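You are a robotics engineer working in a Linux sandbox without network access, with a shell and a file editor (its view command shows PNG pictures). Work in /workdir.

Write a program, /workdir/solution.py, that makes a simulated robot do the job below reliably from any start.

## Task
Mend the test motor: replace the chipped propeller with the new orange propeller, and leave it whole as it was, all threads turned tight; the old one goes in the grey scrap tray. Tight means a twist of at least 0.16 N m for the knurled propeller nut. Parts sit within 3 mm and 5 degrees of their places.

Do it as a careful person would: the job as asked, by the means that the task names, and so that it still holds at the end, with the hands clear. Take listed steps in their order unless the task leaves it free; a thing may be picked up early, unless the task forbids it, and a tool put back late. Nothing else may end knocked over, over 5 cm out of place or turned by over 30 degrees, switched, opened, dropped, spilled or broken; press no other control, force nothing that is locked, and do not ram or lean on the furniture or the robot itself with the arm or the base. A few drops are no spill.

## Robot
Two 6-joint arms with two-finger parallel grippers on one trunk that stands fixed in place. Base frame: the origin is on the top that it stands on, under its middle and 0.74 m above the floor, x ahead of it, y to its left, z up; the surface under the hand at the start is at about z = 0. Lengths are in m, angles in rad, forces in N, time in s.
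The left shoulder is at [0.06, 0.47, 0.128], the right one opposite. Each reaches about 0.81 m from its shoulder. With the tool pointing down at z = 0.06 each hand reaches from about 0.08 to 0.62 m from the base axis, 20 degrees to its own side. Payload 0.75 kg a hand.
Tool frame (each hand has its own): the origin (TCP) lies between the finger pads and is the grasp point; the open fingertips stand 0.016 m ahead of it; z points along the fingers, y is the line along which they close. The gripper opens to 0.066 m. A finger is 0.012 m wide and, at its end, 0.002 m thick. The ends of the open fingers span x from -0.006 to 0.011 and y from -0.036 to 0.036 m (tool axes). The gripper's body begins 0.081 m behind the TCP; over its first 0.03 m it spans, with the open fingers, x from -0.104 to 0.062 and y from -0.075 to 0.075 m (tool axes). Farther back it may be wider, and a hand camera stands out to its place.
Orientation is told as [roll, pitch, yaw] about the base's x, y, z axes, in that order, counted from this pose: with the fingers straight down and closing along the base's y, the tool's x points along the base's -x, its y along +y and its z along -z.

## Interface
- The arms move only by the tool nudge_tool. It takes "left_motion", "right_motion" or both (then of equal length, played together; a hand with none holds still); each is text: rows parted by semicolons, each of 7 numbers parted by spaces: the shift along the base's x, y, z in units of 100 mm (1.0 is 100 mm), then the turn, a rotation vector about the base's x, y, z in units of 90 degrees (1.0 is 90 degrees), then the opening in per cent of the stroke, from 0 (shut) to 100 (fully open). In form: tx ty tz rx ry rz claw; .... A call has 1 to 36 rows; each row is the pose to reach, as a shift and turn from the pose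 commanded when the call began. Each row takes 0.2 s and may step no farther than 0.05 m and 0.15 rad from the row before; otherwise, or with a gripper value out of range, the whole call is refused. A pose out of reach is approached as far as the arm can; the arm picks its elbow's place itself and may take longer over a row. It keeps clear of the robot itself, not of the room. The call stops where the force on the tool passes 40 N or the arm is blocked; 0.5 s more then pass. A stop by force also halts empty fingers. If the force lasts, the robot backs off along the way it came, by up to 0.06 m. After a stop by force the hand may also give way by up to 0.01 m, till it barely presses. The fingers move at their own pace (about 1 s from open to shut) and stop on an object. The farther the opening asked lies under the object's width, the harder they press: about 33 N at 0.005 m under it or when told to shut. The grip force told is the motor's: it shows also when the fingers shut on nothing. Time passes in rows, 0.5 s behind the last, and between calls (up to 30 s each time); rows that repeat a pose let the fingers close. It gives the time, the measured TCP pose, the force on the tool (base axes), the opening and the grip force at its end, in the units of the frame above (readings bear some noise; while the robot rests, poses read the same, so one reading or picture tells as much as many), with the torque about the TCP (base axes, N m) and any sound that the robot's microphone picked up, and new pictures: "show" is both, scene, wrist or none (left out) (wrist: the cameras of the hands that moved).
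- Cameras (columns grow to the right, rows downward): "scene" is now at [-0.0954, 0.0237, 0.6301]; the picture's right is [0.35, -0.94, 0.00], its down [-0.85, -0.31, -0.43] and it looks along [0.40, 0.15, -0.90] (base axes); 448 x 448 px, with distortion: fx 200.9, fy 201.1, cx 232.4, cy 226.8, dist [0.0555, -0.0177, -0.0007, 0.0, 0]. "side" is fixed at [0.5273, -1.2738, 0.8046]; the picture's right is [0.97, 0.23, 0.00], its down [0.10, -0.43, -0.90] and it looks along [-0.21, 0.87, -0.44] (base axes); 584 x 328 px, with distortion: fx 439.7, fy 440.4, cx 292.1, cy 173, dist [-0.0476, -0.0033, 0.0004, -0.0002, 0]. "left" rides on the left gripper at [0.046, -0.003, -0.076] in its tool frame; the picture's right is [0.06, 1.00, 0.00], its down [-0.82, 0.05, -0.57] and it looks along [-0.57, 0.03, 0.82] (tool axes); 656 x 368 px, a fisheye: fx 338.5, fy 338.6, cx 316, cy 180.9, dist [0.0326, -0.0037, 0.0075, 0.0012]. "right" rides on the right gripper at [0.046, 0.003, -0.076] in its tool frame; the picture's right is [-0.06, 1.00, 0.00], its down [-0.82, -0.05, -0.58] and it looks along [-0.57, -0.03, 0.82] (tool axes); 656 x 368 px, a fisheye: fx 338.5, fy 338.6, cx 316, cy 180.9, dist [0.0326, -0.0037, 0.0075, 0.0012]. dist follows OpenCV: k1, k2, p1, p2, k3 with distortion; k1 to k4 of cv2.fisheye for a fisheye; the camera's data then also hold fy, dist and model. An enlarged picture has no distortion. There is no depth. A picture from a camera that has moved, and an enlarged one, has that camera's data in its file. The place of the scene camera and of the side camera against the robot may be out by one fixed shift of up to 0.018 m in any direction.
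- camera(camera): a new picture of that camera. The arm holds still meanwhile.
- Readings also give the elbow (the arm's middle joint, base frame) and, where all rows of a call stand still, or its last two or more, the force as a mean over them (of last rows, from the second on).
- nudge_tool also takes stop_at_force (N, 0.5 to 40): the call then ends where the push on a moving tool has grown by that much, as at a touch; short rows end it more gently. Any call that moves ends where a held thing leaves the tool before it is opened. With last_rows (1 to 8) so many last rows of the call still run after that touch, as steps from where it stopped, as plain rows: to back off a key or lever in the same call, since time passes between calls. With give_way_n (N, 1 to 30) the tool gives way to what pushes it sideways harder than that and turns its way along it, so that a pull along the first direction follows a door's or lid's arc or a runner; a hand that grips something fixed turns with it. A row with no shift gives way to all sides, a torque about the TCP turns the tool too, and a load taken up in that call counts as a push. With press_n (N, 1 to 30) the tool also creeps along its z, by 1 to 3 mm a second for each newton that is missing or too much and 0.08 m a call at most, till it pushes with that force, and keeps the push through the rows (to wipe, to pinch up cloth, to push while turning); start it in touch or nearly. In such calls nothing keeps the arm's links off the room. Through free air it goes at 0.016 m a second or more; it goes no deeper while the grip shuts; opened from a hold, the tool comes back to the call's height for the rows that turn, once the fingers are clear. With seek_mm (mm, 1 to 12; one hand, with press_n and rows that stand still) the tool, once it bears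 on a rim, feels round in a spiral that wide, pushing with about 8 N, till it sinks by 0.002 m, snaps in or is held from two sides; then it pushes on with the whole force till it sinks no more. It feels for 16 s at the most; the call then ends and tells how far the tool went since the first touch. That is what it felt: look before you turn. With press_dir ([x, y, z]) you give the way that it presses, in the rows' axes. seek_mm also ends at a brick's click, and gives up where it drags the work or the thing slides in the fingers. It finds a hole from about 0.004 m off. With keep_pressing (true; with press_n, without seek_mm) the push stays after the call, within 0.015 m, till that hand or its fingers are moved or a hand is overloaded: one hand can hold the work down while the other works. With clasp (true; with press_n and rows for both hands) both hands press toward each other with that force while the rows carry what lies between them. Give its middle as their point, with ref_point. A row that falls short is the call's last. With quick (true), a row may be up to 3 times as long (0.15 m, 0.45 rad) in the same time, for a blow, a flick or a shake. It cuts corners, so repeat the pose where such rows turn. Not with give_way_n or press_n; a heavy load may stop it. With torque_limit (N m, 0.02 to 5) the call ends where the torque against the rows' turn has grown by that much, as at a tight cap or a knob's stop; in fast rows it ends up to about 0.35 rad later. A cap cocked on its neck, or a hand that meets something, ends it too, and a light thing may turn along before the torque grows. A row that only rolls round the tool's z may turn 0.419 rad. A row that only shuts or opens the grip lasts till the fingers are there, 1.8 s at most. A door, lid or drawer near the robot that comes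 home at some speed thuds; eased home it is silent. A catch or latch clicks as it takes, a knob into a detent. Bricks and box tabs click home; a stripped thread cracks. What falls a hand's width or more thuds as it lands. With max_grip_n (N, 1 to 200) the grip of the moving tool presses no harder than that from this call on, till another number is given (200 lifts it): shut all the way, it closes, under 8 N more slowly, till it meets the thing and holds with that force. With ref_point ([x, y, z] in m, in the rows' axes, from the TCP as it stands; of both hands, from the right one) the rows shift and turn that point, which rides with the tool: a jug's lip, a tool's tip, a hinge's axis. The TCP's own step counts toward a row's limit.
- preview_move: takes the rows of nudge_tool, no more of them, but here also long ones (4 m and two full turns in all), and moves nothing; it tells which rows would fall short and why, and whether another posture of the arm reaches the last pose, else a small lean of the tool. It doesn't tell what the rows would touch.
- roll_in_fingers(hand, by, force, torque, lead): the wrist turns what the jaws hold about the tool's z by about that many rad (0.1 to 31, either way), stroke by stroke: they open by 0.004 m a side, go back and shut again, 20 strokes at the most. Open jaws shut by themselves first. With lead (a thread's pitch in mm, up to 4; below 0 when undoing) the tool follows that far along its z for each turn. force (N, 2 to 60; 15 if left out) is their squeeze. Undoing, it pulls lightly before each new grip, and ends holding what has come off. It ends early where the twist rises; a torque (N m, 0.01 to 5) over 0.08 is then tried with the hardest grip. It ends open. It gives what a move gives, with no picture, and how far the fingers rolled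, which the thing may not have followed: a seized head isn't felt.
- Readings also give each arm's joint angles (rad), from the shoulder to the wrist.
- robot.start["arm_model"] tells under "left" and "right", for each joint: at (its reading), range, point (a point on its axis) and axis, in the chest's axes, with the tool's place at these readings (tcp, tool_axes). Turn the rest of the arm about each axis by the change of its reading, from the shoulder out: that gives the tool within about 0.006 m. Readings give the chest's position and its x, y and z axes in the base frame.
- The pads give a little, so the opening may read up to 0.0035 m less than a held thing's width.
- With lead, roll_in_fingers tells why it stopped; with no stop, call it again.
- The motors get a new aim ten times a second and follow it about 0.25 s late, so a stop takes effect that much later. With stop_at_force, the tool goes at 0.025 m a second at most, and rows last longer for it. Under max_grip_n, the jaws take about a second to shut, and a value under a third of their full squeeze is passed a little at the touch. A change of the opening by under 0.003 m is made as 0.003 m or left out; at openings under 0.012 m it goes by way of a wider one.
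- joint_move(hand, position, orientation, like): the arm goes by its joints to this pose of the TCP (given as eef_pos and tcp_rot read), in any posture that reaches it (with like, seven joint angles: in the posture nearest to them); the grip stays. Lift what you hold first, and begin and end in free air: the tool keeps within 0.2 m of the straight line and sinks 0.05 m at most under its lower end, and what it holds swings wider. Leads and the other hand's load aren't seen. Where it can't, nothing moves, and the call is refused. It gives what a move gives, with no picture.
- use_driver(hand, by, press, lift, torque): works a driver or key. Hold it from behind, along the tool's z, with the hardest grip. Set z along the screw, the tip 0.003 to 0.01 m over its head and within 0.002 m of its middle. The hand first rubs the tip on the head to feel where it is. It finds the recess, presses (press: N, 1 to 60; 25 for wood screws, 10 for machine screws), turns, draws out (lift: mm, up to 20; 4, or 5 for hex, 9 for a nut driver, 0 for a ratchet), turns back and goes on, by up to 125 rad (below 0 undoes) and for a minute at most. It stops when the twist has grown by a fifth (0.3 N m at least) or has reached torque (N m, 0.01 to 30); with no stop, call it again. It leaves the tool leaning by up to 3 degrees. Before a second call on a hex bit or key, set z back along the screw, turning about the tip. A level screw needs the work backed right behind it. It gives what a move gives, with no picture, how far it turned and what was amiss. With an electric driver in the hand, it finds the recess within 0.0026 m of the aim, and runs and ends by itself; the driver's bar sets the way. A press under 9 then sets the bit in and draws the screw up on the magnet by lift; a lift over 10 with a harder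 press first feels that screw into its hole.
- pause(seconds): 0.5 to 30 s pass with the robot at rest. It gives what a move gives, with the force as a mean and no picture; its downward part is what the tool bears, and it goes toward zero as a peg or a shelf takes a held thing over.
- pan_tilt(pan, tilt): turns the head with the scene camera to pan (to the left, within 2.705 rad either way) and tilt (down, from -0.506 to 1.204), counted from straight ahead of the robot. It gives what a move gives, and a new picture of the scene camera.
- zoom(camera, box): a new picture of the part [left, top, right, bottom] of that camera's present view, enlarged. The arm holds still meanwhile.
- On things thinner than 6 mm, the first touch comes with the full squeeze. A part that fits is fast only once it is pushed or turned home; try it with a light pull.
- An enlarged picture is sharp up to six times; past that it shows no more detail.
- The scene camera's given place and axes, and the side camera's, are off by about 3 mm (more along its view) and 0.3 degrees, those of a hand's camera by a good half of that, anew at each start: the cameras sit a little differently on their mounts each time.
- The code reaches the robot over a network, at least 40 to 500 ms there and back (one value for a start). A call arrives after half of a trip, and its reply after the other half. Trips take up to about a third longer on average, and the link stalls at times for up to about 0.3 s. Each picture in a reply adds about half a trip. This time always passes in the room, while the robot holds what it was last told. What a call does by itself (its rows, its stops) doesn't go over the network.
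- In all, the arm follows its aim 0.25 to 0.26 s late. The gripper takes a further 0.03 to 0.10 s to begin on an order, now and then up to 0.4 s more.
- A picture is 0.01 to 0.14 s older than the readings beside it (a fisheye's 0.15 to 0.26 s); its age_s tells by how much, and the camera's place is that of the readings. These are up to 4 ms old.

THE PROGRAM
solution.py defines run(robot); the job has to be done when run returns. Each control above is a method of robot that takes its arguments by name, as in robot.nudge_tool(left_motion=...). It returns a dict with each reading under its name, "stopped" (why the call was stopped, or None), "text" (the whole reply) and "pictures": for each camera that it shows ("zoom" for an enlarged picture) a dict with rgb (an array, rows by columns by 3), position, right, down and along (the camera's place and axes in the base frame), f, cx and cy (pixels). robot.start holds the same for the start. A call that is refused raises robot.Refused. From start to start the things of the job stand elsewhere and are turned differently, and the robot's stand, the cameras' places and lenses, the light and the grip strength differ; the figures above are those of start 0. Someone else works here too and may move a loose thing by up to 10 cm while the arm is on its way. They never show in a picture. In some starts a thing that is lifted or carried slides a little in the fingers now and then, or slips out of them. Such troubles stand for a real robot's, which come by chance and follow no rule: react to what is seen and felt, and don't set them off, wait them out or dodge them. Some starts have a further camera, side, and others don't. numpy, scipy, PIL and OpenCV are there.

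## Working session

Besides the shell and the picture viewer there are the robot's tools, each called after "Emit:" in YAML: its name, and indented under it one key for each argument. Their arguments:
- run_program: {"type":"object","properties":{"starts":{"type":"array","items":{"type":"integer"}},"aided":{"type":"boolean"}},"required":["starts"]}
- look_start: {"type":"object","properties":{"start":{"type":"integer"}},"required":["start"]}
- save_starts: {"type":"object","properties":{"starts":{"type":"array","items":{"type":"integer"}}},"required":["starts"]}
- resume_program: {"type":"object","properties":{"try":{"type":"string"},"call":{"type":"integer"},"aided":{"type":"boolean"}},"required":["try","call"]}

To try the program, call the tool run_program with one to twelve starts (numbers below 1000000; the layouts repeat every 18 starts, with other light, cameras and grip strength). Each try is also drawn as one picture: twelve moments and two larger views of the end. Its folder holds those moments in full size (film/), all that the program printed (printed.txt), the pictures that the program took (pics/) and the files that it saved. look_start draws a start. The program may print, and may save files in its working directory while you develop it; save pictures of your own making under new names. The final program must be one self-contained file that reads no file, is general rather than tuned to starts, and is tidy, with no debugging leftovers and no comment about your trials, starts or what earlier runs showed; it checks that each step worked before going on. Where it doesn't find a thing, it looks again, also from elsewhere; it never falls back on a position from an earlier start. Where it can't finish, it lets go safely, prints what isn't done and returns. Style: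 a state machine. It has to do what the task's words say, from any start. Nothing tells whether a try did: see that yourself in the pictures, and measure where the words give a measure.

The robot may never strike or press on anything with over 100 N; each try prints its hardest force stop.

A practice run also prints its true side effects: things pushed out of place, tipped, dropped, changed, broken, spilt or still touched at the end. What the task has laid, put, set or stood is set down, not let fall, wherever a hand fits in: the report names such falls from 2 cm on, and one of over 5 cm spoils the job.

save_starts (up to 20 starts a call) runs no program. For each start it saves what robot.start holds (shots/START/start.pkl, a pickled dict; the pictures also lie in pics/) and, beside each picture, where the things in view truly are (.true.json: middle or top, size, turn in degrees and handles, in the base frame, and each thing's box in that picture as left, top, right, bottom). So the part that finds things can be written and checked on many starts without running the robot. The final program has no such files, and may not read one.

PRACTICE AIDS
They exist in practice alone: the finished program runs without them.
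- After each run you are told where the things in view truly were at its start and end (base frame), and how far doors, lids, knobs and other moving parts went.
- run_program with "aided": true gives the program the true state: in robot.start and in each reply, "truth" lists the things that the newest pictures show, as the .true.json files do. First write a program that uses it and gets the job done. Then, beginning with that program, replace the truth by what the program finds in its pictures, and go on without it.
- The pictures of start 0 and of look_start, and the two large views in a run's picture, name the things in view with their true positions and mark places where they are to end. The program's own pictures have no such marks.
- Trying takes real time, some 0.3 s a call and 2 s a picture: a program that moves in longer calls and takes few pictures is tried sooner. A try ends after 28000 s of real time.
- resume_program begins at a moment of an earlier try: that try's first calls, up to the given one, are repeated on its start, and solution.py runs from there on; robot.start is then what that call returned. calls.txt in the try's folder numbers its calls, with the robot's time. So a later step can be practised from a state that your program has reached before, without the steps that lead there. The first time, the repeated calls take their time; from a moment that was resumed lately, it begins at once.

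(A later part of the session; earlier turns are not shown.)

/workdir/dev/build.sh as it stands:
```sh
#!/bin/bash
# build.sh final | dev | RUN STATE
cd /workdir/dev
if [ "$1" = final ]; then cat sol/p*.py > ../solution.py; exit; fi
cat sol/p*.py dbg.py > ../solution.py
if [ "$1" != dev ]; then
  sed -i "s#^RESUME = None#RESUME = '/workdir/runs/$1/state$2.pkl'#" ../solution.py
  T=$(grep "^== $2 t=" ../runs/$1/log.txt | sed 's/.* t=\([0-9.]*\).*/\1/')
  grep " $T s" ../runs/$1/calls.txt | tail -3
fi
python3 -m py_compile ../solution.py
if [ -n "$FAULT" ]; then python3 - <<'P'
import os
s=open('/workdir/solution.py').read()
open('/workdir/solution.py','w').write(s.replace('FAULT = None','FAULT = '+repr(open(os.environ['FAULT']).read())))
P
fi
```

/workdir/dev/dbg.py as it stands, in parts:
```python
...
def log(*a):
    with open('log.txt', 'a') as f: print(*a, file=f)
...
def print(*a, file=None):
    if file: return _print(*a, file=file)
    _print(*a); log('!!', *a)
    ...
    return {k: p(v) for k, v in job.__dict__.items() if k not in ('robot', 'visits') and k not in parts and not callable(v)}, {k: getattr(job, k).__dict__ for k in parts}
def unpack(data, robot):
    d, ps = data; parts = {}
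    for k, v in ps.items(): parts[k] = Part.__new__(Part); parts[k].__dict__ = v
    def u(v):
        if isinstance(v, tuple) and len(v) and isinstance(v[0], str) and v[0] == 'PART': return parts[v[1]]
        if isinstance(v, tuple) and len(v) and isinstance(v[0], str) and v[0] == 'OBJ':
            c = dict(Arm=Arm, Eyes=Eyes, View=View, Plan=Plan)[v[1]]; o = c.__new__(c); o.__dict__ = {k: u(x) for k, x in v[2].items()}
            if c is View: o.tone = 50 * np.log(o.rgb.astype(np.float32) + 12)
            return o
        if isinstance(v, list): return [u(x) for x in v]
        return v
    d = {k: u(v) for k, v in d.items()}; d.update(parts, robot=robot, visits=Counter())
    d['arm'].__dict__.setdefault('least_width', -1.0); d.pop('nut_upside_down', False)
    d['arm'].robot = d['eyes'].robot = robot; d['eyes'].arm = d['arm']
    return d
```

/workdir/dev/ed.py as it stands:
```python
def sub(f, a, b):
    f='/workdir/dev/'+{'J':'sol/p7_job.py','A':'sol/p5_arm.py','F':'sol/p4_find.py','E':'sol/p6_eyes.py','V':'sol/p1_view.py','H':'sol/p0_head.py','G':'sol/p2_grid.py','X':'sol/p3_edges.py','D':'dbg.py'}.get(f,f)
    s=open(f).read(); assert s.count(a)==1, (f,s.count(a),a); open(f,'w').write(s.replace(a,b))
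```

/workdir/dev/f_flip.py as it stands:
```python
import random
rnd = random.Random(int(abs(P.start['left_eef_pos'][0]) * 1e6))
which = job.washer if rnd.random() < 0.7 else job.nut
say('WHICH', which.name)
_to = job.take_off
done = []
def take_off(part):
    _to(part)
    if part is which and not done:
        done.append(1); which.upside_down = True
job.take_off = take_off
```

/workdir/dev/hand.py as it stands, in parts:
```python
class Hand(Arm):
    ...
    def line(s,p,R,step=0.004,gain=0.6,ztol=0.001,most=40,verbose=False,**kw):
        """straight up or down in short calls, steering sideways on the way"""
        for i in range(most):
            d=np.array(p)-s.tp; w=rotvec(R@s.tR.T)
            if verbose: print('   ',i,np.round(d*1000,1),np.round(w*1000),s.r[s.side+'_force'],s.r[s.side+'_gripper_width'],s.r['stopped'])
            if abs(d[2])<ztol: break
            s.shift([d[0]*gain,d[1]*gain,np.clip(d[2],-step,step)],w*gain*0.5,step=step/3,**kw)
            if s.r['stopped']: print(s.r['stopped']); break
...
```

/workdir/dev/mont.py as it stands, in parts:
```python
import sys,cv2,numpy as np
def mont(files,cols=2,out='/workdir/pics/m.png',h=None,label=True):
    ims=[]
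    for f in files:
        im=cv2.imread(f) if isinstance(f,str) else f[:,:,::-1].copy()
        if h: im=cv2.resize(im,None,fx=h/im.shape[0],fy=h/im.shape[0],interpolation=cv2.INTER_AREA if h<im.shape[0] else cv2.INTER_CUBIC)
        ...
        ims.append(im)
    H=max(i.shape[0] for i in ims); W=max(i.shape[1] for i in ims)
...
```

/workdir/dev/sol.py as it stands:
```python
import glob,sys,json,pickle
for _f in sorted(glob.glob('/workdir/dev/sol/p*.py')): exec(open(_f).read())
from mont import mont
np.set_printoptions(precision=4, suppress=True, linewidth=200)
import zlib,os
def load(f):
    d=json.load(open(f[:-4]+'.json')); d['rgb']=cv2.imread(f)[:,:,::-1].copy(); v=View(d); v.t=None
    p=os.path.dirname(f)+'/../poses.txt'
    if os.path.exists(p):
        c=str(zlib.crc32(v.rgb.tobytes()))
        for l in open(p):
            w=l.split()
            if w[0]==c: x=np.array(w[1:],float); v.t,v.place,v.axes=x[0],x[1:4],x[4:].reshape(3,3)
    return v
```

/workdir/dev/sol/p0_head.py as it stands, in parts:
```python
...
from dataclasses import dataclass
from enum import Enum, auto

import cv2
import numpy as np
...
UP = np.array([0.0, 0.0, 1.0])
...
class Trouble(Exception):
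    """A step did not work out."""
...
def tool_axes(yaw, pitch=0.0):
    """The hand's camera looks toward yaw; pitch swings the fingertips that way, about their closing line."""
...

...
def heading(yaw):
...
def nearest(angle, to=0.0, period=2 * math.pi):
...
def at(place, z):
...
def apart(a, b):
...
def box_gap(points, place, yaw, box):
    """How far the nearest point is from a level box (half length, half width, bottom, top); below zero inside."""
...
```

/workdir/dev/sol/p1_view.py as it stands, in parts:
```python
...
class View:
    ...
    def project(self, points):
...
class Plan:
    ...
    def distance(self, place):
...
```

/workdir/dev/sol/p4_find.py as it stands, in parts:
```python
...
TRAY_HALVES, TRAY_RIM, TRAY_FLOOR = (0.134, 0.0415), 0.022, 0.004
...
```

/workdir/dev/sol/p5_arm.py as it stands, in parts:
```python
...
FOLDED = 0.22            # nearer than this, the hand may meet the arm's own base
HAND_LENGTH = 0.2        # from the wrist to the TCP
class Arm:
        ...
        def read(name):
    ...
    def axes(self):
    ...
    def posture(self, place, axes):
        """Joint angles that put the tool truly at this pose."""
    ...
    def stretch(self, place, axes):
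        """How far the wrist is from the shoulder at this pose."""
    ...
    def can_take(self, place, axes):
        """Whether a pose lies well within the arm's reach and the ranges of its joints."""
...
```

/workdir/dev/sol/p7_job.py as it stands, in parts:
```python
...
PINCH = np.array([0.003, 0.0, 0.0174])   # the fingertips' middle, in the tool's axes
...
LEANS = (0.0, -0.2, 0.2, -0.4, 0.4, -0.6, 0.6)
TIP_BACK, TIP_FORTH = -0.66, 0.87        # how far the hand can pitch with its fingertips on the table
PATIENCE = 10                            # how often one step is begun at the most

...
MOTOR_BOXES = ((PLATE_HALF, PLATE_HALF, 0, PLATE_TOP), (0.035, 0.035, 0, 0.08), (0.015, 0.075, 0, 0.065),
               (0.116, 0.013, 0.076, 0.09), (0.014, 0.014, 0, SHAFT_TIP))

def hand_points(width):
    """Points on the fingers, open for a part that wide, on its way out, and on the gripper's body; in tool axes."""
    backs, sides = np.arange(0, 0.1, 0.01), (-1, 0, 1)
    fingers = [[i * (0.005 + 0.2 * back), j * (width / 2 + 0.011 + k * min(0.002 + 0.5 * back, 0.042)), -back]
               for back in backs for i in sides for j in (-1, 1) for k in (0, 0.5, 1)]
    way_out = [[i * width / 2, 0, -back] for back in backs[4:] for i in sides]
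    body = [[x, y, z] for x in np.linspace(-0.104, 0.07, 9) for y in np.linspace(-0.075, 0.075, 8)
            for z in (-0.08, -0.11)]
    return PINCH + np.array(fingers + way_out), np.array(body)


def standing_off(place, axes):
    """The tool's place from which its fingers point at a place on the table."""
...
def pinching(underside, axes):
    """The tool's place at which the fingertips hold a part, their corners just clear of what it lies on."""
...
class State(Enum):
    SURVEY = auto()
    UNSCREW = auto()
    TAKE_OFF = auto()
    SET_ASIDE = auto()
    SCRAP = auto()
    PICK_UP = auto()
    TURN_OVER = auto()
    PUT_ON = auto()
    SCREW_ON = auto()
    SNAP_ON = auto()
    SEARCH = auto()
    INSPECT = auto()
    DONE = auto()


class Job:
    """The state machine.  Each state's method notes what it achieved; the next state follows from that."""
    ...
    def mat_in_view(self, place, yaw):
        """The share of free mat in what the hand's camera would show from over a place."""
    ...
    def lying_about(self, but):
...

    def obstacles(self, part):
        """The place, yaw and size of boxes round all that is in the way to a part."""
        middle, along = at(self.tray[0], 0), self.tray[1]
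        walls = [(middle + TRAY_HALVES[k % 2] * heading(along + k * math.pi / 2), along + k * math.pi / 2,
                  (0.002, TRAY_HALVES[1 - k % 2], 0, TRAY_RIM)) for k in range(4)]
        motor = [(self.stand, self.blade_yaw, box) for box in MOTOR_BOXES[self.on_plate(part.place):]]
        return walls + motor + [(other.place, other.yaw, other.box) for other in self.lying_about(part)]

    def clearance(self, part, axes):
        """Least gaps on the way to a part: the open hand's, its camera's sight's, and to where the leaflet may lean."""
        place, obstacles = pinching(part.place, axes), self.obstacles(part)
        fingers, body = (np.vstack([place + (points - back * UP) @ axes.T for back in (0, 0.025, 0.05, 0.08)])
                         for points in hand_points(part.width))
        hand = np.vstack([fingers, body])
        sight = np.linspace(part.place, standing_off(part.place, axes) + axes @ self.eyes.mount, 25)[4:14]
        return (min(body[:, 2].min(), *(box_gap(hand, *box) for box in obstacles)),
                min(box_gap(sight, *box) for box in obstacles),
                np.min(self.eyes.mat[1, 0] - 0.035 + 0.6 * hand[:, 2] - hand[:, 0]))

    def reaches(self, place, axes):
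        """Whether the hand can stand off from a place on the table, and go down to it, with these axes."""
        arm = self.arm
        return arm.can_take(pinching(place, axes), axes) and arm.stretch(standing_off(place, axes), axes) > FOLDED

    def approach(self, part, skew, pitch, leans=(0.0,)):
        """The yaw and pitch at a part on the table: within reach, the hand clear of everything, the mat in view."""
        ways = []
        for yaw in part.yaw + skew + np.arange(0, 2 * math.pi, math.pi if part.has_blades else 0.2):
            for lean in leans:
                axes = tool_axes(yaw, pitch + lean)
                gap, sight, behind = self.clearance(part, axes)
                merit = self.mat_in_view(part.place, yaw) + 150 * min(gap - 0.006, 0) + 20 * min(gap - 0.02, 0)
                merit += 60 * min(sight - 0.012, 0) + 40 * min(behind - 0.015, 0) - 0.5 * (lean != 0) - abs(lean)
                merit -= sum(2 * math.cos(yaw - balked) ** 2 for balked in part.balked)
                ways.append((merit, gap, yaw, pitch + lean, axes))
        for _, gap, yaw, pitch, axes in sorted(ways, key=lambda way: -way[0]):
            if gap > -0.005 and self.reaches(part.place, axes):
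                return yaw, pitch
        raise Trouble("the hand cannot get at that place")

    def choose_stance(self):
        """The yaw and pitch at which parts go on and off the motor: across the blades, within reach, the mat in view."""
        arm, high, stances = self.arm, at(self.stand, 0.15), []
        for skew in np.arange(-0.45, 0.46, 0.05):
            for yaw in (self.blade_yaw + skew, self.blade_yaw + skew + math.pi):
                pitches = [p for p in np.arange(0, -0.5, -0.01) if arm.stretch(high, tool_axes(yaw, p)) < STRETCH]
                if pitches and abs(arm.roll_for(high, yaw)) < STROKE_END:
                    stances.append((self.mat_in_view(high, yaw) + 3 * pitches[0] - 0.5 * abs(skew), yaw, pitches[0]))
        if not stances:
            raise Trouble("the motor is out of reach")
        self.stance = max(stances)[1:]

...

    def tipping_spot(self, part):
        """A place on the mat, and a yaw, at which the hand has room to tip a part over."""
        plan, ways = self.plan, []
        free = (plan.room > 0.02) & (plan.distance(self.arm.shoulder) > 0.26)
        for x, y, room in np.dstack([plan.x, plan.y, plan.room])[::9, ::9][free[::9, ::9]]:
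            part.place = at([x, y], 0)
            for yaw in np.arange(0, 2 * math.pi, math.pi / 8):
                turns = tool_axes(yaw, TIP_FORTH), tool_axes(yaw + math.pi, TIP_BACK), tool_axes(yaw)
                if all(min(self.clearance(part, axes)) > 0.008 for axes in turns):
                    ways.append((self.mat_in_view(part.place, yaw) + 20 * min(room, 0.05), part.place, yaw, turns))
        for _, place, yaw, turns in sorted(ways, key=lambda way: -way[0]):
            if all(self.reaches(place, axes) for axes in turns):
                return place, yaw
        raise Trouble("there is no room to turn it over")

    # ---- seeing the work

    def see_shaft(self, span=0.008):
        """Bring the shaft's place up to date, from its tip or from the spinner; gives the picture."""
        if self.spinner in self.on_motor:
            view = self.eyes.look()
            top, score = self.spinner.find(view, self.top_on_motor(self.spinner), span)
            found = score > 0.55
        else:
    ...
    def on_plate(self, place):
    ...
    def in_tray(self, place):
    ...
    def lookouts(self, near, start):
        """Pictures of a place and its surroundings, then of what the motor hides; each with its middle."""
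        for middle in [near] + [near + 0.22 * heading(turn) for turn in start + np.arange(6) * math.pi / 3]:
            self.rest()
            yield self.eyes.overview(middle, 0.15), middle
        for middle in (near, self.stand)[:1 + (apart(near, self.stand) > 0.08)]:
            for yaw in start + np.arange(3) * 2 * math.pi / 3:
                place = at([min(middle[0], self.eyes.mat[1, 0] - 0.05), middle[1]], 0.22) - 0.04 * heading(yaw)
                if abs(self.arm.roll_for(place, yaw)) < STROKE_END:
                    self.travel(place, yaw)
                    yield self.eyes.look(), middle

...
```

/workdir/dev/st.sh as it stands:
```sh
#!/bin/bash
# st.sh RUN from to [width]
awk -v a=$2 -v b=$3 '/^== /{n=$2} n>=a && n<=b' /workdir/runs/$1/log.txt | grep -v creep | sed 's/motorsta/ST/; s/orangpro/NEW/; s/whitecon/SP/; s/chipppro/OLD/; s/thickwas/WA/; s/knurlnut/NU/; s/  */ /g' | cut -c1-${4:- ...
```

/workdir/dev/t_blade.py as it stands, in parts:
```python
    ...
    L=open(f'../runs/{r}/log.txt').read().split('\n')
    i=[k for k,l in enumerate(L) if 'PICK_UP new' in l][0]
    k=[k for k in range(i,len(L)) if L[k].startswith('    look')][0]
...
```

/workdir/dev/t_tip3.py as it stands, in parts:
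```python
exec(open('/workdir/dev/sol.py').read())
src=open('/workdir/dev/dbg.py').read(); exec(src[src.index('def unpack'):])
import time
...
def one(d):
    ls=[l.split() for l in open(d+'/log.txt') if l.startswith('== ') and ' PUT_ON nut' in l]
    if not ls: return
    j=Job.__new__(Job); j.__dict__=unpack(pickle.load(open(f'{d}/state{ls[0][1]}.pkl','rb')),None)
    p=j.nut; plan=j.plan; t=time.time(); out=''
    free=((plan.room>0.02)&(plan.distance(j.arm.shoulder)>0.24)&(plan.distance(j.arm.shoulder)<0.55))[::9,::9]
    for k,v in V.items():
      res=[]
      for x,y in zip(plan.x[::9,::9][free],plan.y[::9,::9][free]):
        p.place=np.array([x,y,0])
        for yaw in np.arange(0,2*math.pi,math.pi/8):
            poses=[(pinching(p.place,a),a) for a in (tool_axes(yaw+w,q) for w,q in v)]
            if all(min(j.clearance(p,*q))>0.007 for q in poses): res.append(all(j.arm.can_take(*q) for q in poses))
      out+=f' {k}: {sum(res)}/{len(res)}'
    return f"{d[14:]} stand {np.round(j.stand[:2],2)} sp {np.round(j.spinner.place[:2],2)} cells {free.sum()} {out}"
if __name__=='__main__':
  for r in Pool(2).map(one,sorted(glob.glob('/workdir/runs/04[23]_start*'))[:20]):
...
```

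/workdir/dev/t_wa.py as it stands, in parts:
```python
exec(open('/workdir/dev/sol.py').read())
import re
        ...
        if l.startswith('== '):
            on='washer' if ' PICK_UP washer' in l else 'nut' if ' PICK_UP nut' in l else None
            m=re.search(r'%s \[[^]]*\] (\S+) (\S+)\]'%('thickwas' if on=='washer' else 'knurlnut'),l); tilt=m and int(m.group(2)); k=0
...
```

```bash
cd /workdir/dev; grep ' 2[789][0-9]\.[0-9] s' ../runs/054_start145/calls.txt | tail -12; ls ../runs/054_start145/film; cat > t_h.py <<'E'
exec(open('/workdir/dev/sol.py').read())
src=open('/workdir/dev/dbg.py').read(); exec(src[src.index('def unpack'):])
j=Job.__new__(Job); j.__dict__=unpack(pickle.load(open('/workdir/runs/054_start145/state8.pkl','rb')),None)
a=j.arm
p=np.array([.406,.341,0])
q=at(p,0.185); ax=tool_axes(math.radians(252)); a.joints=a.posture(q,ax); print(a.joints)
yaw=math.radians(270)+math.pi; axes=tool_axes(yaw,TIP_BACK); along=axes[:,2]
for h in (0.185,0.15,0.1,0.04):
    q=p+along*(min(h,0.15))/along[2]; q[2]=h
    a.joints=a.posture(q,axes)
    print(h,q,a.joints,a.stretch(q,axes),a.can_take(q,axes))
E
python3 t_h.py; ./st.sh 054_start145 9 9 300 | head -5;  grep -h "grip\|look" ../runs/054_start145/log.txt | awk '$2>274 && $2<320'
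```

```text
203 283.9 s nudge_tool
204 287.6 s nudge_tool
205 289.1 s nudge_tool
206 290.2 s pause
207 291.0 s joint_move
208 292.1 s nudge_tool
209 293.3 s nudge_tool
210 296.7 s nudge_tool
211 298.1 s nudge_tool
212 299.3 s pause
213 299.4 s camera
214 299.7 s zoom
00_0s.png
01_33s.png
02_56s.png
03_90s.png
04_137s.png
05_171s.png
06_243s.png
07_303s.png
08_419s.png
09_579s.png
10_643s.png
11_727s.png
[ 0.349  -0.0009  1.7172  0.0047  1.4503 -1.5879]
0.185 [0.406  0.4574 0.185 ] [-0.3321  0.0383  1.8116  0.5948  1.5907  1.1162] 0.41885307040268743 True
0.15 [0.406  0.4574 0.15  ] [-0.3321  0.0761  1.8872  0.5966  1.4968  1.0526] 0.40199927973555527 True
0.1 [0.406  0.4186 0.1   ] [-0.2266  0.1211  2.0152  0.6497  1.3018  1.0274] 0.37215023842306927 True
0.04 [0.406 0.372 0.04 ] [-0.0932  0.2283  2.1127  0.7536  1.0779  0.9717] 0.3483419169935802 True
== 9 t=292.1 TAKE_OFF chipped propeller [ST [273. 125. 61.] -113 0] [NEW [361. 307. 6.] -30 0] [SP [434. 136. 24.] 60 0] [OLD [277. 134. 83.] -114 0] [NU [482. 320. 7.] 121 0] [WA [390. 347. 4.] 72 0]
 grip 293.3 47.0 47.1 tcp [408.2 430.8 184.5] F [-1.7 -1.9 -2.4]
 settle 298.1 [ 1.4 -1. 0.2]
 look 299.3 True [16.3 -7.9 -0.3] [-0.1 -1.6 2.9] tcp [289.7 123.7 148.7]
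 tip [289.6 120.9] d [-0.2 -0.1] 0.93
    grip 276.0 39.0 39.1 tcp [405.1 339.2  20.1] F [-3.9  1.8  0.8]
    grip 293.3 47.0 47.1 tcp [408.2 430.8 184.5] F [-1.7 -1.9 -2.4]
    look 299.3 True [16.3 -7.9 -0.3] [-0.1 -1.6  2.9] tcp [289.7 123.7 148.7]
    grip 306.7 0.0 23.9 tcp [290.7 124.2  96.8] F [-0.3  1.   0.5]
```

```bash
cd /workdir/dev; python3 mont.py 2 520 ../runs/054_start145/film/07_303s.png ../runs/054_start145/film/06_243s.png $(ls ../runs/054_start145/pics/*scene.png | head -1) $(ls ../runs/054_start145/pics/*side.png | head -1); grep -A3 '^205 ' ../runs/054_start145/calls.txt; ls ../runs/054_start145
```

```text
205 289.1 s nudge_tool
206 290.2 s pause
207 291.0 s joint_move
208 292.1 s nudge_tool
calls.txt
film
film.png
log.txt
pics
poses.txt
printed.txt
solution.py
state1.pkl
state10.pkl
state11.pkl
state12.pkl
state13.pkl
state14.pkl
state15.pkl
state16.pkl
state17.pkl
state18.pkl
state19.pkl
state2.pkl
state20.pkl
state21.pkl
state22.pkl
state3.pkl
state4.pkl
state5.pkl
state6.pkl
state7.pkl
state8.pkl
state9.pkl
```

View /workdir/pics/m.png

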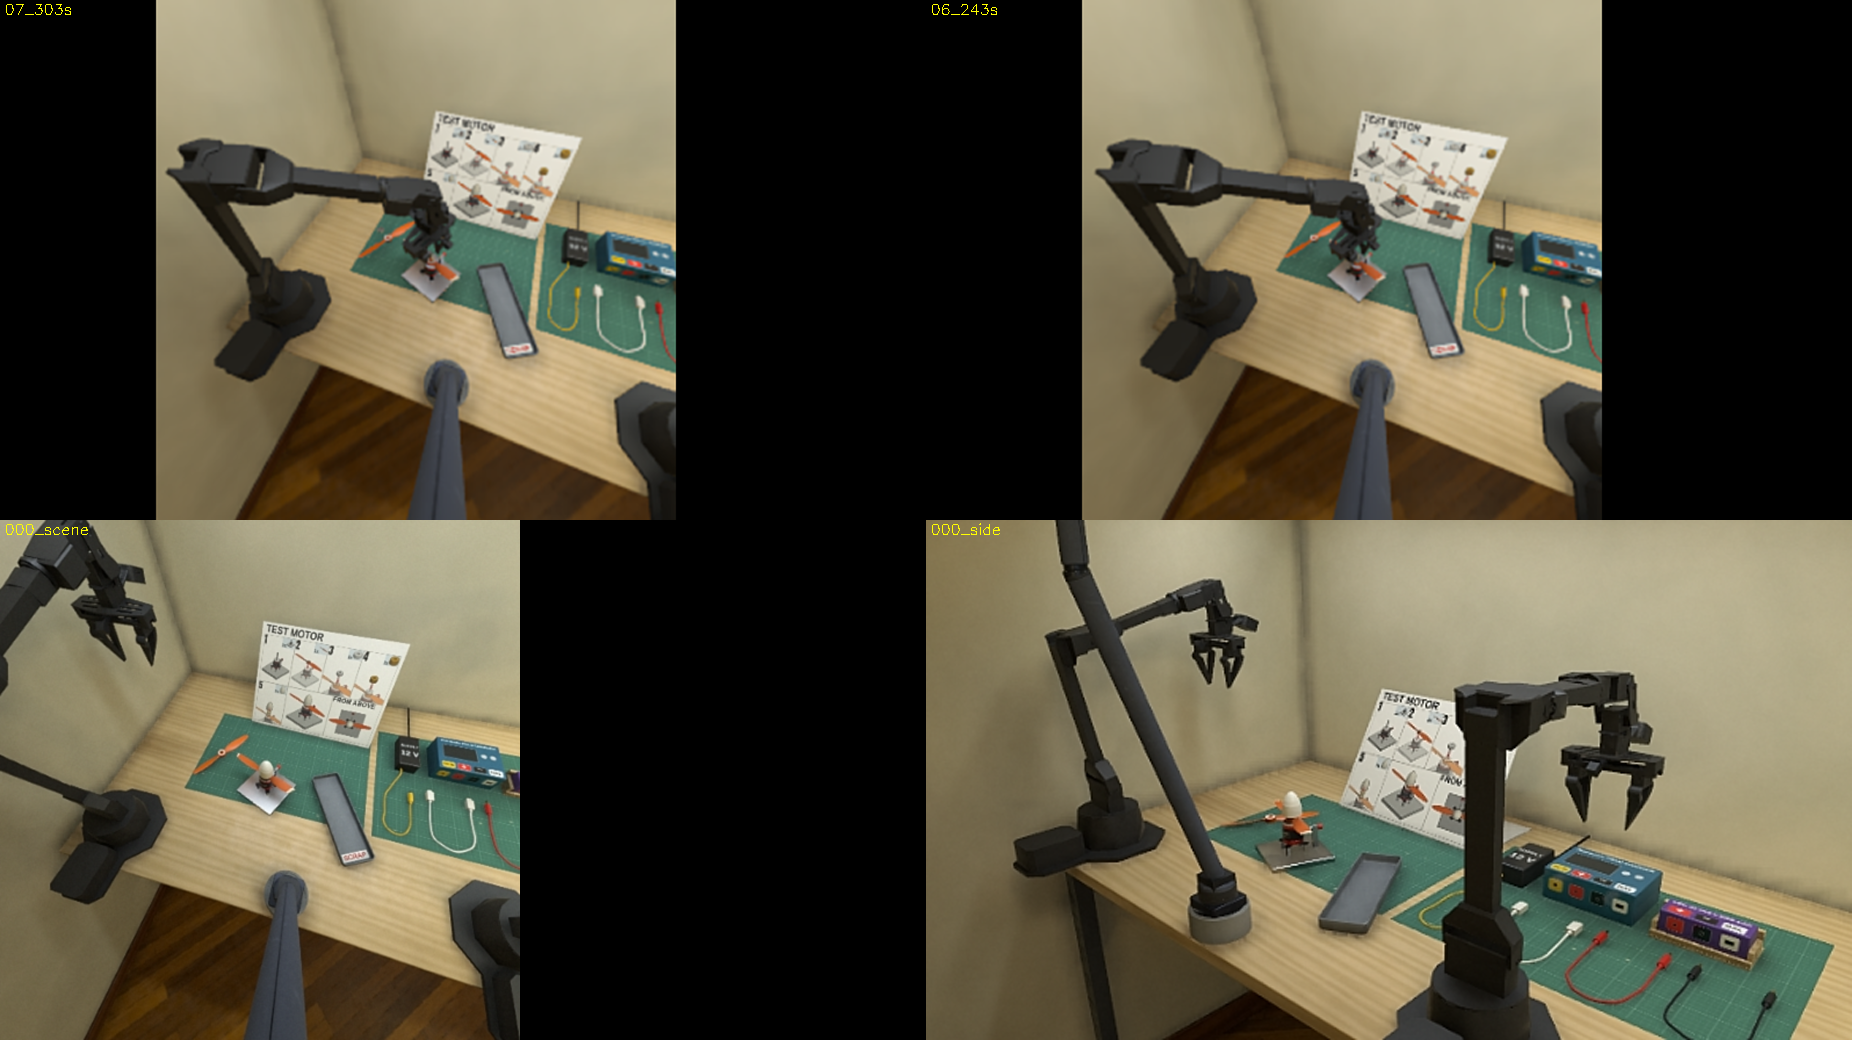

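```bash
cd /workdir/dev; cat > t_wall.py <<'E'
exec(open('/workdir/dev/sol.py').read())
ims=[]
for r in (143,144,145,146,148,151):
    d=f'/workdir/runs/054_start{r}'
    f=sorted(glob.glob(d+'/pics/*scene.png'))[1]; v=load(f)
    xs,ys=np.meshgrid(np.arange(0.9,-0.1,-0.002),np.arange(0.8,0.1,-0.002),indexing='ij')
    px=v.project(np.dstack([xs,ys,0*xs])).astype(np.float32)
    im=cv2.remap(v.rgb,px[...,0],px[...,1],cv2.INTER_LINEAR)[:,:,::-1].copy()
    for y in (0.4,0.5,0.6,0.7):
        c=int((0.8-y)/0.002); cv2.line(im,(c,0),(c,25),(0,0,255),1); cv2.line(im,(c,300),(c,325),(0,0,255),1); cv2.putText(im,str(y),(c-12,40),0,0.4,(0,0,255))
    cv2.putText(im,str(r),(5,490),0,0.6,(0,255,255))
    ims.append(im)
cv2.imwrite('/workdir/pics/m.png',np.hstack(ims))
E
python3 t_wall.py; for r in 143 144 145 146 148 151; do grep -h stance ../runs/054_start$r/log.txt | tail -1; done
```

```text
    stance [31.6  0. ] mount [-0.1  0.4  0.9] 0.89 mat [223. -76. 565. 467.]
    stance [50.4  0. ] mount [ 2.1 -0.9 -6. ] 0.9 mat [ 175. -175.  517.  368.]
    stance [66.8  0. ] mount [-0.1 -0.3 -2.6] 0.89 mat [ 223. -178.  568.  368.]
    stance [150.6   0. ] mount [-0.5 -0.3  1.2] 0.85 mat [ 175. -127.  520.  419.]
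    stance [91.9  0. ] mount [ 0.1  1.3 -0.6] 0.84 mat [ 223. -178.  571.  368.]
    stance [154.8   0. ] mount [1.4 0.3 0.5] 0.81 mat [ 172. -127.  517.  419.]
```

View /workdir/pics/m.png

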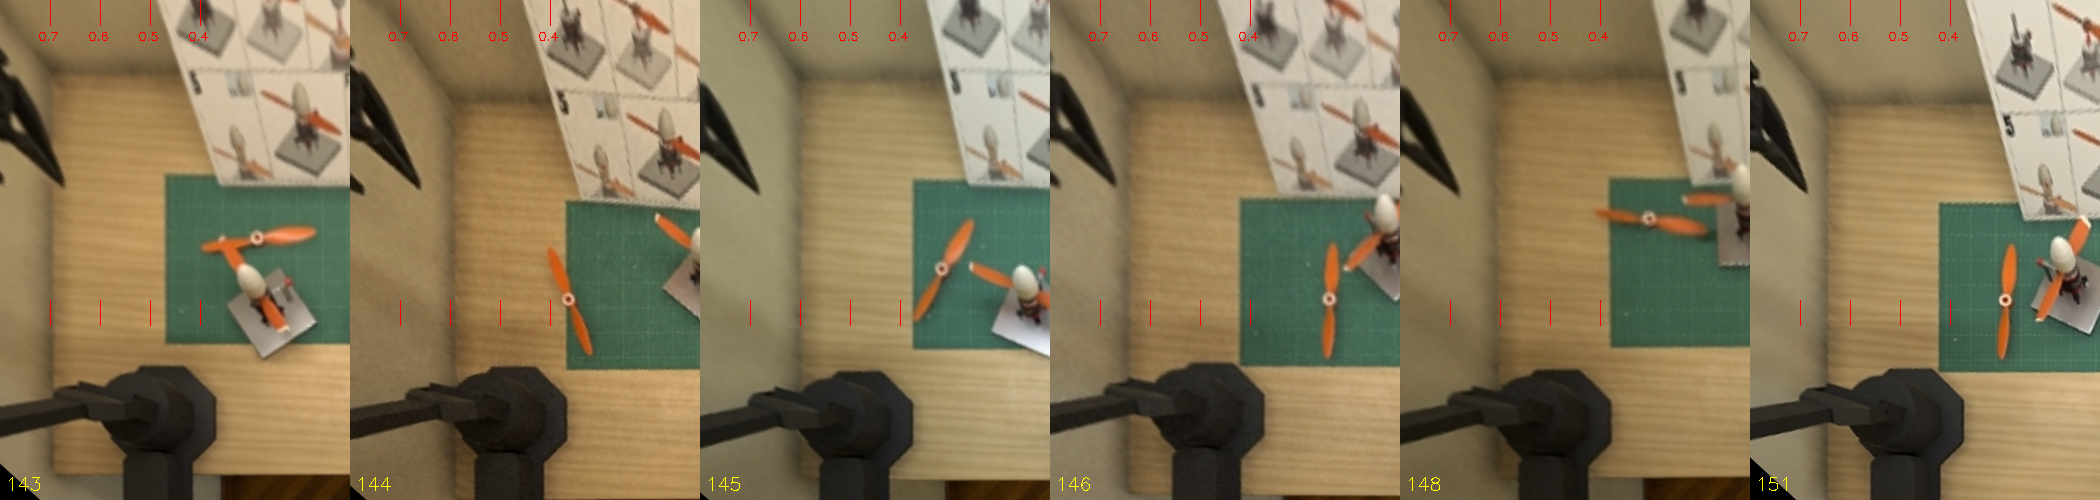

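```bash
cd /workdir/dev; cat > e2.py <<'E'
from ed import sub
s=open('sol/p7_job.py').read()
a=s.index('    def obstacles('); b=s.index('    def choose_stance(')
s=s[:a]+'''    def obstacles(self, part):
        """The place, yaw and size of boxes round all that is in the way to a part."""
        middle, along = at(self.tray[0], 0), self.tray[1]
        rims = [(middle + TRAY_HALVES[k % 2] * heading(along + k * math.pi / 2), along + k * math.pi / 2,
                 (0.002, TRAY_HALVES[1 - k % 2], 0, TRAY_RIM)) for k in range(4)]
        motor = [(self.stand, self.blade_yaw, box) for box in MOTOR_BOXES[self.on_plate(part.place):]]
        wall = [(at(self.eyes.mat[1] + [0, WALL_BEYOND_MAT + 0.5], 0), 0.0, (1, 0.5, 0, 1))]
        return rims + motor + wall + [(other.place, other.yaw, other.box) for other in self.lying_about(part)]

    def hindrance(self, part, axes):
        """How much the way to a part is hindered: for the hand, for its camera's sight, and by the leaning leaflet."""
        place, obstacles = pinching(part.place, axes), self.obstacles(part)
        fingers, body = (np.vstack([place + (points - back * UP) @ axes.T for back in (0, 0.025, 0.05, 0.08, 0.17)])
                         for points in hand_points(part.width))
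        hand = np.vstack([fingers, body])
        gap = min(body[:, 2].min(), *(box_gap(hand, *box) for box in obstacles))
        if gap < -0.005:
            return math.inf
        ray = np.linspace(part.place, standing_off(part.place, axes) + axes @ self.eyes.mount, 25)[4:14]
        sight = min(box_gap(ray, *box) for box in obstacles)
        leaflet = np.min(self.eyes.mat[1, 0] - 0.035 + 0.6 * hand[:, 2] - hand[:, 0])
        return float(np.maximum([0.006 - gap, 0.02 - gap, 0.012 - sight, 0.015 - leaflet], 0) @ [150, 20, 60, 40])

    def reaches(self, place, axes):
        """Whether the hand can stand off from a place on the table, and go down to it, with these axes."""
        arm = self.arm
        return arm.can_take(pinching(place, axes), axes) and arm.stretch(standing_off(place, axes), axes) > FOLDED

    def approach(self, part, skew, pitch, leans=(0.0,)):
        """The yaw and pitch at a part on the table: within reach, the hand clear of everything, the mat in view."""
        ways = []
        for yaw in part.yaw + skew + np.arange(0, 2 * math.pi, math.pi if part.has_blades else 0.2):
            appeal = self.mat_in_view(part.place, yaw) - sum(2 * math.cos(yaw - balked) ** 2 for balked in part.balked)
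            for lean in leans:
                cost = self.hindrance(part, tool_axes(yaw, pitch + lean)) + 0.5 * (lean != 0) + abs(lean)
                ways.append((cost - appeal, yaw, pitch + lean))
        for cost, yaw, pitch in sorted(ways):
            if cost < math.inf and self.reaches(part.place, tool_axes(yaw, pitch)):
                return yaw, pitch
        raise Trouble("the hand cannot get at that place")

'''+s[b:]
a=s.index('    def tipping_spot('); b=s.index('    # ---- seeing the work')
s=s[:a]+'''    def tipping_spot(self, part):
        """A place on the mat, and a yaw, at which the hand has room to tip a part over."""
        def turns(yaw):
            return tool_axes(yaw, TIP_FORTH), tool_axes(yaw + math.pi, TIP_BACK), tool_axes(yaw)

        plan, ways = self.plan, []
        free = (plan.room > 0.02) & (plan.distance(self.arm.shoulder) > 0.22)
        for x, y, room in np.dstack([plan.x, plan.y, plan.room])[::9, ::9][free[::9, ::9]]:
            part.place = at([x, y], 0)
            for yaw in np.arange(0, 2 * math.pi, math.pi / 8):
                cost = 0.0
                for axes in turns(yaw):
                    cost += 2 * self.hindrance(part, axes) if cost < math.inf else 0
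                ways.append((cost - self.mat_in_view(part.place, yaw) - 20 * min(room, 0.05), x, y, yaw))
        for cost, *place, yaw in sorted(ways):
            if cost < math.inf and all(self.reaches(at(place, 0), axes) for axes in turns(yaw)):
                return at(place, 0), yaw
        raise Trouble("there is no room to turn it over")

'''+s[b:]
open('sol/p7_job.py','w').write(s)
sub('J', '''            for z in (-0.08, -0.11)]
    return PINCH + np.array(fingers + way_out), np.array(body)''', '''            for z in (-0.08, -0.11)]
    wrist = [[0.045 * i, 0.045 * j, -HAND_LENGTH - 0.02] for i in sides for j in sides]
    return PINCH + np.array(fingers + way_out), np.array(body + wrist)''')
sub('J', "PATIENCE = 10 ", "WALL_BEYOND_MAT = 0.21                   # the room's side wall stands no nearer to the mat's left edge\nPATIENCE = 10 ")
sub('J', "place = at([min(middle[0], self.eyes.mat[1, 0] - 0.05), middle[1]], 0.22) - 0.04 * heading(yaw)", "place = at(np.minimum(middle[:2], self.eyes.mat[1] + [-0.05, 0.02]), 0.22) - 0.04 * heading(yaw)")
sub('J', "def hand_points(width):", "@cache\ndef hand_points(width):")
sub('H', "from enum import Enum, auto\n", "from enum import Enum, auto\nfrom functools import cache\n")
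E
python3 e2.py; python3 --version
cat > t_tip4.py <<'E'
exec(open('/workdir/dev/sol.py').read())
src=open('/workdir/dev/dbg.py').read(); exec(src[src.index('def unpack'):])
import time
from multiprocessing import Pool
def one(a):
    d,key=a
    ls=[l.split() for l in open(d+'/log.txt') if l.startswith('== ') and key in l]
    if not ls: return
    j=Job.__new__(Job); j.__dict__=unpack(pickle.load(open(f'{d}/state{ls[0][1]}.pkl','rb')),None)
    p=j.held; t=time.time()
    try:
        spot,yaw=j.tipping_spot(p); p.place=spot
        h=[round(j.hindrance(p,ax),2) for ax in (tool_axes(yaw, TIP_FORTH), tool_axes(yaw + math.pi, TIP_BACK), tool_axes(yaw))]
        return f"{d[14:]} {key} spot {np.round(spot[:2],2)} yaw {math.degrees(yaw):.0f} {h} view {j.mat_in_view(spot,yaw):.2f} t {time.time()-t:.1f}"
    except Trouble as e: return f"{d[14:]} {key} {e}"
if __name__=='__main__':
  ds=sorted(glob.glob('/workdir/runs/054_start*'))+sorted(glob.glob('/workdir/runs/051_start*'))[6:]
  for r in Pool(2).map(one,[(d,' PUT_ON washer') for d in ds]+[('/workdir/runs/054_start147','TURN_OVER')]):
    if r: print(r)
E
python3 t_tip4.py; for p in 'new propeller' washer nut; do echo $p; grep -h -A1 "^    recog" ../runs/0[45]*/log.txt | grep "recog $p" | awk '$(NF-3)>0.45{print $(NF-1)}' | sort -n | awk '{a[NR]=$1} END{for(k=0;k<=20;k++) printf "%s ", a[1+int(k*(NR-1)/20)]; print NR}'; done
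```

```text
Python 3.13.15
054_start143  PUT_ON washer spot [0.3 0.4] yaw 202 [0.06, 0.09, 0.04] view 0.20 t 6.0
054_start144  PUT_ON washer spot [0.22 0.18] yaw 45 [0.06, 0.08, 0.0] view 0.69 t 8.1
054_start145  PUT_ON washer spot [0.46 0.21] yaw 292 [0.08, 0.08, 0.0] view 0.64 t 8.2
054_start146  PUT_ON washer spot [0.3  0.31] yaw 22 [0.06, 0.08, 0.0] view 0.67 t 9.2
054_start148  PUT_ON washer spot [0.35 0.26] yaw 225 [0.06, 0.08, 0.0] view 0.70 t 7.4
054_start149  PUT_ON washer spot [0.3  0.29] yaw 225 [0.06, 0.08, 0.0] view 0.64 t 8.6
054_start150  PUT_ON washer spot [0.3  0.29] yaw 22 [0.06, 0.08, 0.0] view 0.63 t 8.8
054_start151  PUT_ON washer spot [0.24 0.34] yaw 45 [0.07, 0.11, 0.0] view 0.50 t 5.7
054_start152  PUT_ON washer spot [0.38 0.29] yaw 0 [0.06, 0.08, 0.0] view 0.67 t 8.0
054_start153  PUT_ON washer spot [0.24 0.18] yaw 22 [0.06, 0.08, 0.0] view 0.93 t 9.9
054_start154  PUT_ON washer spot [0.22 0.07] yaw 22 [0.06, 0.08, 0.0] view 0.62 t 6.9
051_start137  PUT_ON washer spot [0.32 0.4 ] yaw 202 [0.08, 0.08, 0.0] view 0.44 t 5.6
051_start138  PUT_ON washer spot [0.27 0.07] yaw 338 [0.06, 0.08, 0.2] view 0.59 t 7.8
051_start139  PUT_ON washer spot [0.27 0.02] yaw 0 [0.16, 0.08, 0.2] view 0.53 t 6.6
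051_start140  PUT_ON washer spot [0.27 0.29] yaw 22 [0.06, 0.08, 0.0] view 0.57 t 6.6
051_start141  PUT_ON washer spot [0.27 0.04] yaw 22 [0.06, 0.08, 0.07] view 0.72 t 6.9
051_start142  PUT_ON washer spot [ 0.27 -0.01] yaw 338 [0.06, 0.08, 0.2] view 0.48 t 6.2
054_start147 TURN_OVER spot [0.38 0.23] yaw 270 [0.42, 0.12, 0.04] view 0.67 t 7.6
new propeller
0.47 0.48 0.48 0.49 0.50 0.51 0.52 0.52 0.52 0.53 0.56 0.56 0.66 0.66 0.66 0.70 0.71 0.72 0.75 0.75 0.77 28
washer
0.70 0.73 0.77 0.92 0.94 0.95 0.97 0.98 0.98 0.99 1.00 1.00 1.01 1.01 1.04 1.04 1.04 1.04 1.04 1.06 1.08 48
nut
0.59 0.61 0.63 0.65 0.67 0.68 0.70 0.70 0.71 0.72 0.73 0.75 0.76 0.76 0.77 0.79 0.79 0.81 0.81 0.87 1.00 820
```

```bash
cd /workdir/dev; python3 -c "
from ed import sub
sub('J','(0.77, 9)','(0.85, 9)')"; cat > t_mc.py <<'E'
exec(open('/workdir/dev/sol.py').read())
src=open('/workdir/dev/dbg.py').read(); exec(src[src.index('def unpack'):])
from multiprocessing import Pool
def one(d):
    rnd=np.random.default_rng(int(d[-3:])); out=[]
    for key,name in ((' PICK_UP new','new'),(' PICK_UP washer','washer'),(' PICK_UP nut','nut'),(' PICK_UP spinner','spinner')):
        ls=[l.split() for l in open(d+'/log.txt') if l.startswith('== ') and key in l]
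        if not ls: continue
        j=Job.__new__(Job); j.__dict__=unpack(pickle.load(open(f'{d}/state{ls[0][1]}.pkl','rb')),None)
        p=getattr(j,name); p0,y0=p.place.copy(),p.yaw
        for k in range(12 if name=='new' else 4):
            p.place=p0+rnd.uniform(0.04,0.1)*heading(rnd.uniform(0,7)); p.yaw=y0+rnd.uniform(-.4,.4)
            pts=np.array([p.place+t*heading(p.yaw)+0.005*UP for t in (np.linspace(-.11,.11,12) if name=='new' else [0])])
            obs=j.obstacles(p)+[(j.stand,j.blade_yaw,MOTOR_BOXES[0])]
            if min(box_gap(pts,*b) for b in obs)<p.width/2+0.003 or j.in_tray(p.place) or pts[:,0].max()>j.eyes.mat[1,0]-0.02: continue
            skew = nearest(j.stance[0] - j.blade_yaw, 0, math.pi) * p.has_blades
            try:
                y,q=j.approach(p,skew,j.stance[1],LEANS); out.append((name,d[-3:],np.round(p.place[:2],3),round(q-j.stance[1],1),round(j.hindrance(p,tool_axes(y,q)),1)))
            except Trouble: out.append((name,d[-3:],np.round(p.place[:2],3),'FAIL',round(apart(p.place,j.arm.shoulder+j.arm.place_error),3),round(apart(p.place,j.stand),3),round(math.degrees(p.yaw))))
    return out
if __name__=='__main__':
  ds=sorted(glob.glob('/workdir/runs/054_start*'))+sorted(glob.glob('/workdir/runs/051_start*'))[6:]
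  R=sum(Pool(2).map(one,ds),[])
  print(Counter((r[0],r[3]) for r in R))
  for r in R:
    if r[3]=='FAIL' or r[4]>1.2: print(r)
E
time python3 t_mc.py
```

```text
Counter({('new', np.float64(0.0)): 95, ('washer', np.float64(0.0)): 59, ('nut', np.float64(0.0)): 53, ('spinner', np.float64(0.0)): 50, ('new', np.float64(0.4)): 10, ('new', np.float64(0.2)): 5, ('new', np.float64(-0.6)): 4, ('new', np.float64(-0.2)): 3, ('spinner', np.float64(0.4)): 2, ('new', np.float64(0.6)): 2, ('washer', np.float64(-0.4)): 1, ('spinner', np.float64(-0.2)): 1, ('new', 'FAIL'): 1, ('spinner', np.float64(-0.6)): 1, ('new', np.float64(-0.4)): 1, ('spinner', np.float64(0.6)): 1})
('washer', '144', array([0.423, 0.145]), np.float64(0.0), 1.9)
('new', '149', array([0.261, 0.154]), np.float64(-0.6), 2.0)
('new', '151', array([0.38 , 0.292]), np.float64(0.4), 2.1)
('new', '151', array([0.345, 0.302]), 'FAIL', 0.309, 0.162, 166)
('new', '151', array([0.366, 0.282]), np.float64(0.0), 1.8)
('new', '151', array([0.354, 0.297]), np.float64(-0.6), 2.1)
('spinner', '139', array([0.537, 0.312]), np.float64(0.0), 1.6)
('washer', '141', array([0.543, 0.324]), np.float64(0.0), 1.3)
real	0m53.037s
user	1m29.819s
sys	0m0.330s
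```

```bash
cd /workdir/dev; cat > t_h.py <<'E'
exec(open('/workdir/dev/sol.py').read())
src=open('/workdir/dev/dbg.py').read(); exec(src[src.index('def unpack'):])
d='/workdir/runs/054_start151'
ls=[l.split() for l in open(d+'/log.txt') if l.startswith('== ') and ' PICK_UP new' in l]
j=Job.__new__(Job); j.__dict__=unpack(pickle.load(open(f'{d}/state{ls[0][1]}.pkl','rb')),None)
print([(p.name,p.place) for p in j.lying_about(None)], j.stand, j.stance, j.blade_yaw)
p=j.new; p.place=np.array([.345,.302,0]); p.yaw=math.radians(166)
for yaw in (p.yaw,p.yaw+math.pi):
  for l in LEANS:
    ax=tool_axes(yaw,l); print(round(yaw,2),l,j.hindrance(p,ax),j.reaches(p.place,ax))
E
python3 t_h.py
```

```text
[('chipped propeller', array([ 0.218 , -0.0696,  0.004 ])), ('new propeller', array([0.3135, 0.2759, 0.    ])), ('washer', array([0.4346, 0.3415, 0.    ])), ('nut', array([0.244, 0.044, 0.   ])), ('spinner', array([0.3606, 0.3463, 0.    ]))] [0.3315 0.1413 0.    ] (np.float64(2.7024262863233943), np.float64(0.0)) 2.7024262863233943
2.9 0.0 inf True
2.9 -0.2 inf True
2.9 0.2 inf False
2.9 -0.4 inf True
2.9 0.4 inf False
2.9 -0.6 inf False
2.9 0.6 inf False
6.04 0.0 inf True
6.04 -0.2 inf True
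6.04 0.2 inf True
6.04 -0.4 inf True
6.04 0.4 inf True
6.04 -0.6 inf True
6.04 0.6 inf False
```

```bash
cd /workdir/dev; FAULT=f_flip.py ./build.sh dev; cat > sinks.sh <<'E'
#!/bin/bash
for d in /workdir/runs/$1_start*; do echo "## ${d: -3} $(grep -h WHICH $d/log.txt) short:$(grep -c SHORT $d/log.txt) | $(awk '/^== /{s=$4" "$5; if (s ~ /TURN_OVER/) printf "TO "; match($0,/(thickwas)[^]]*\] [-0-9]+ [0-9]+/); w=substr($0,RSTART,RLENGTH); n=split(w,a," "); wt=a[n]; match($0,/(knurlnut)[^]]*\] [-0-9]+ [0-9]+/); w=substr($0,RSTART,RLENGTH); n=split(w,a," "); nt=a[n]} /sink/{printf "%s(%s):%s ", substr(s,index(s," ")+1,1), (s ~ /washer/ ? wt : nt), $2} END{print "end", wt, nt}' $d/log.txt)"; done
E
chmod +x sinks.sh
```

```text
(no output)
```

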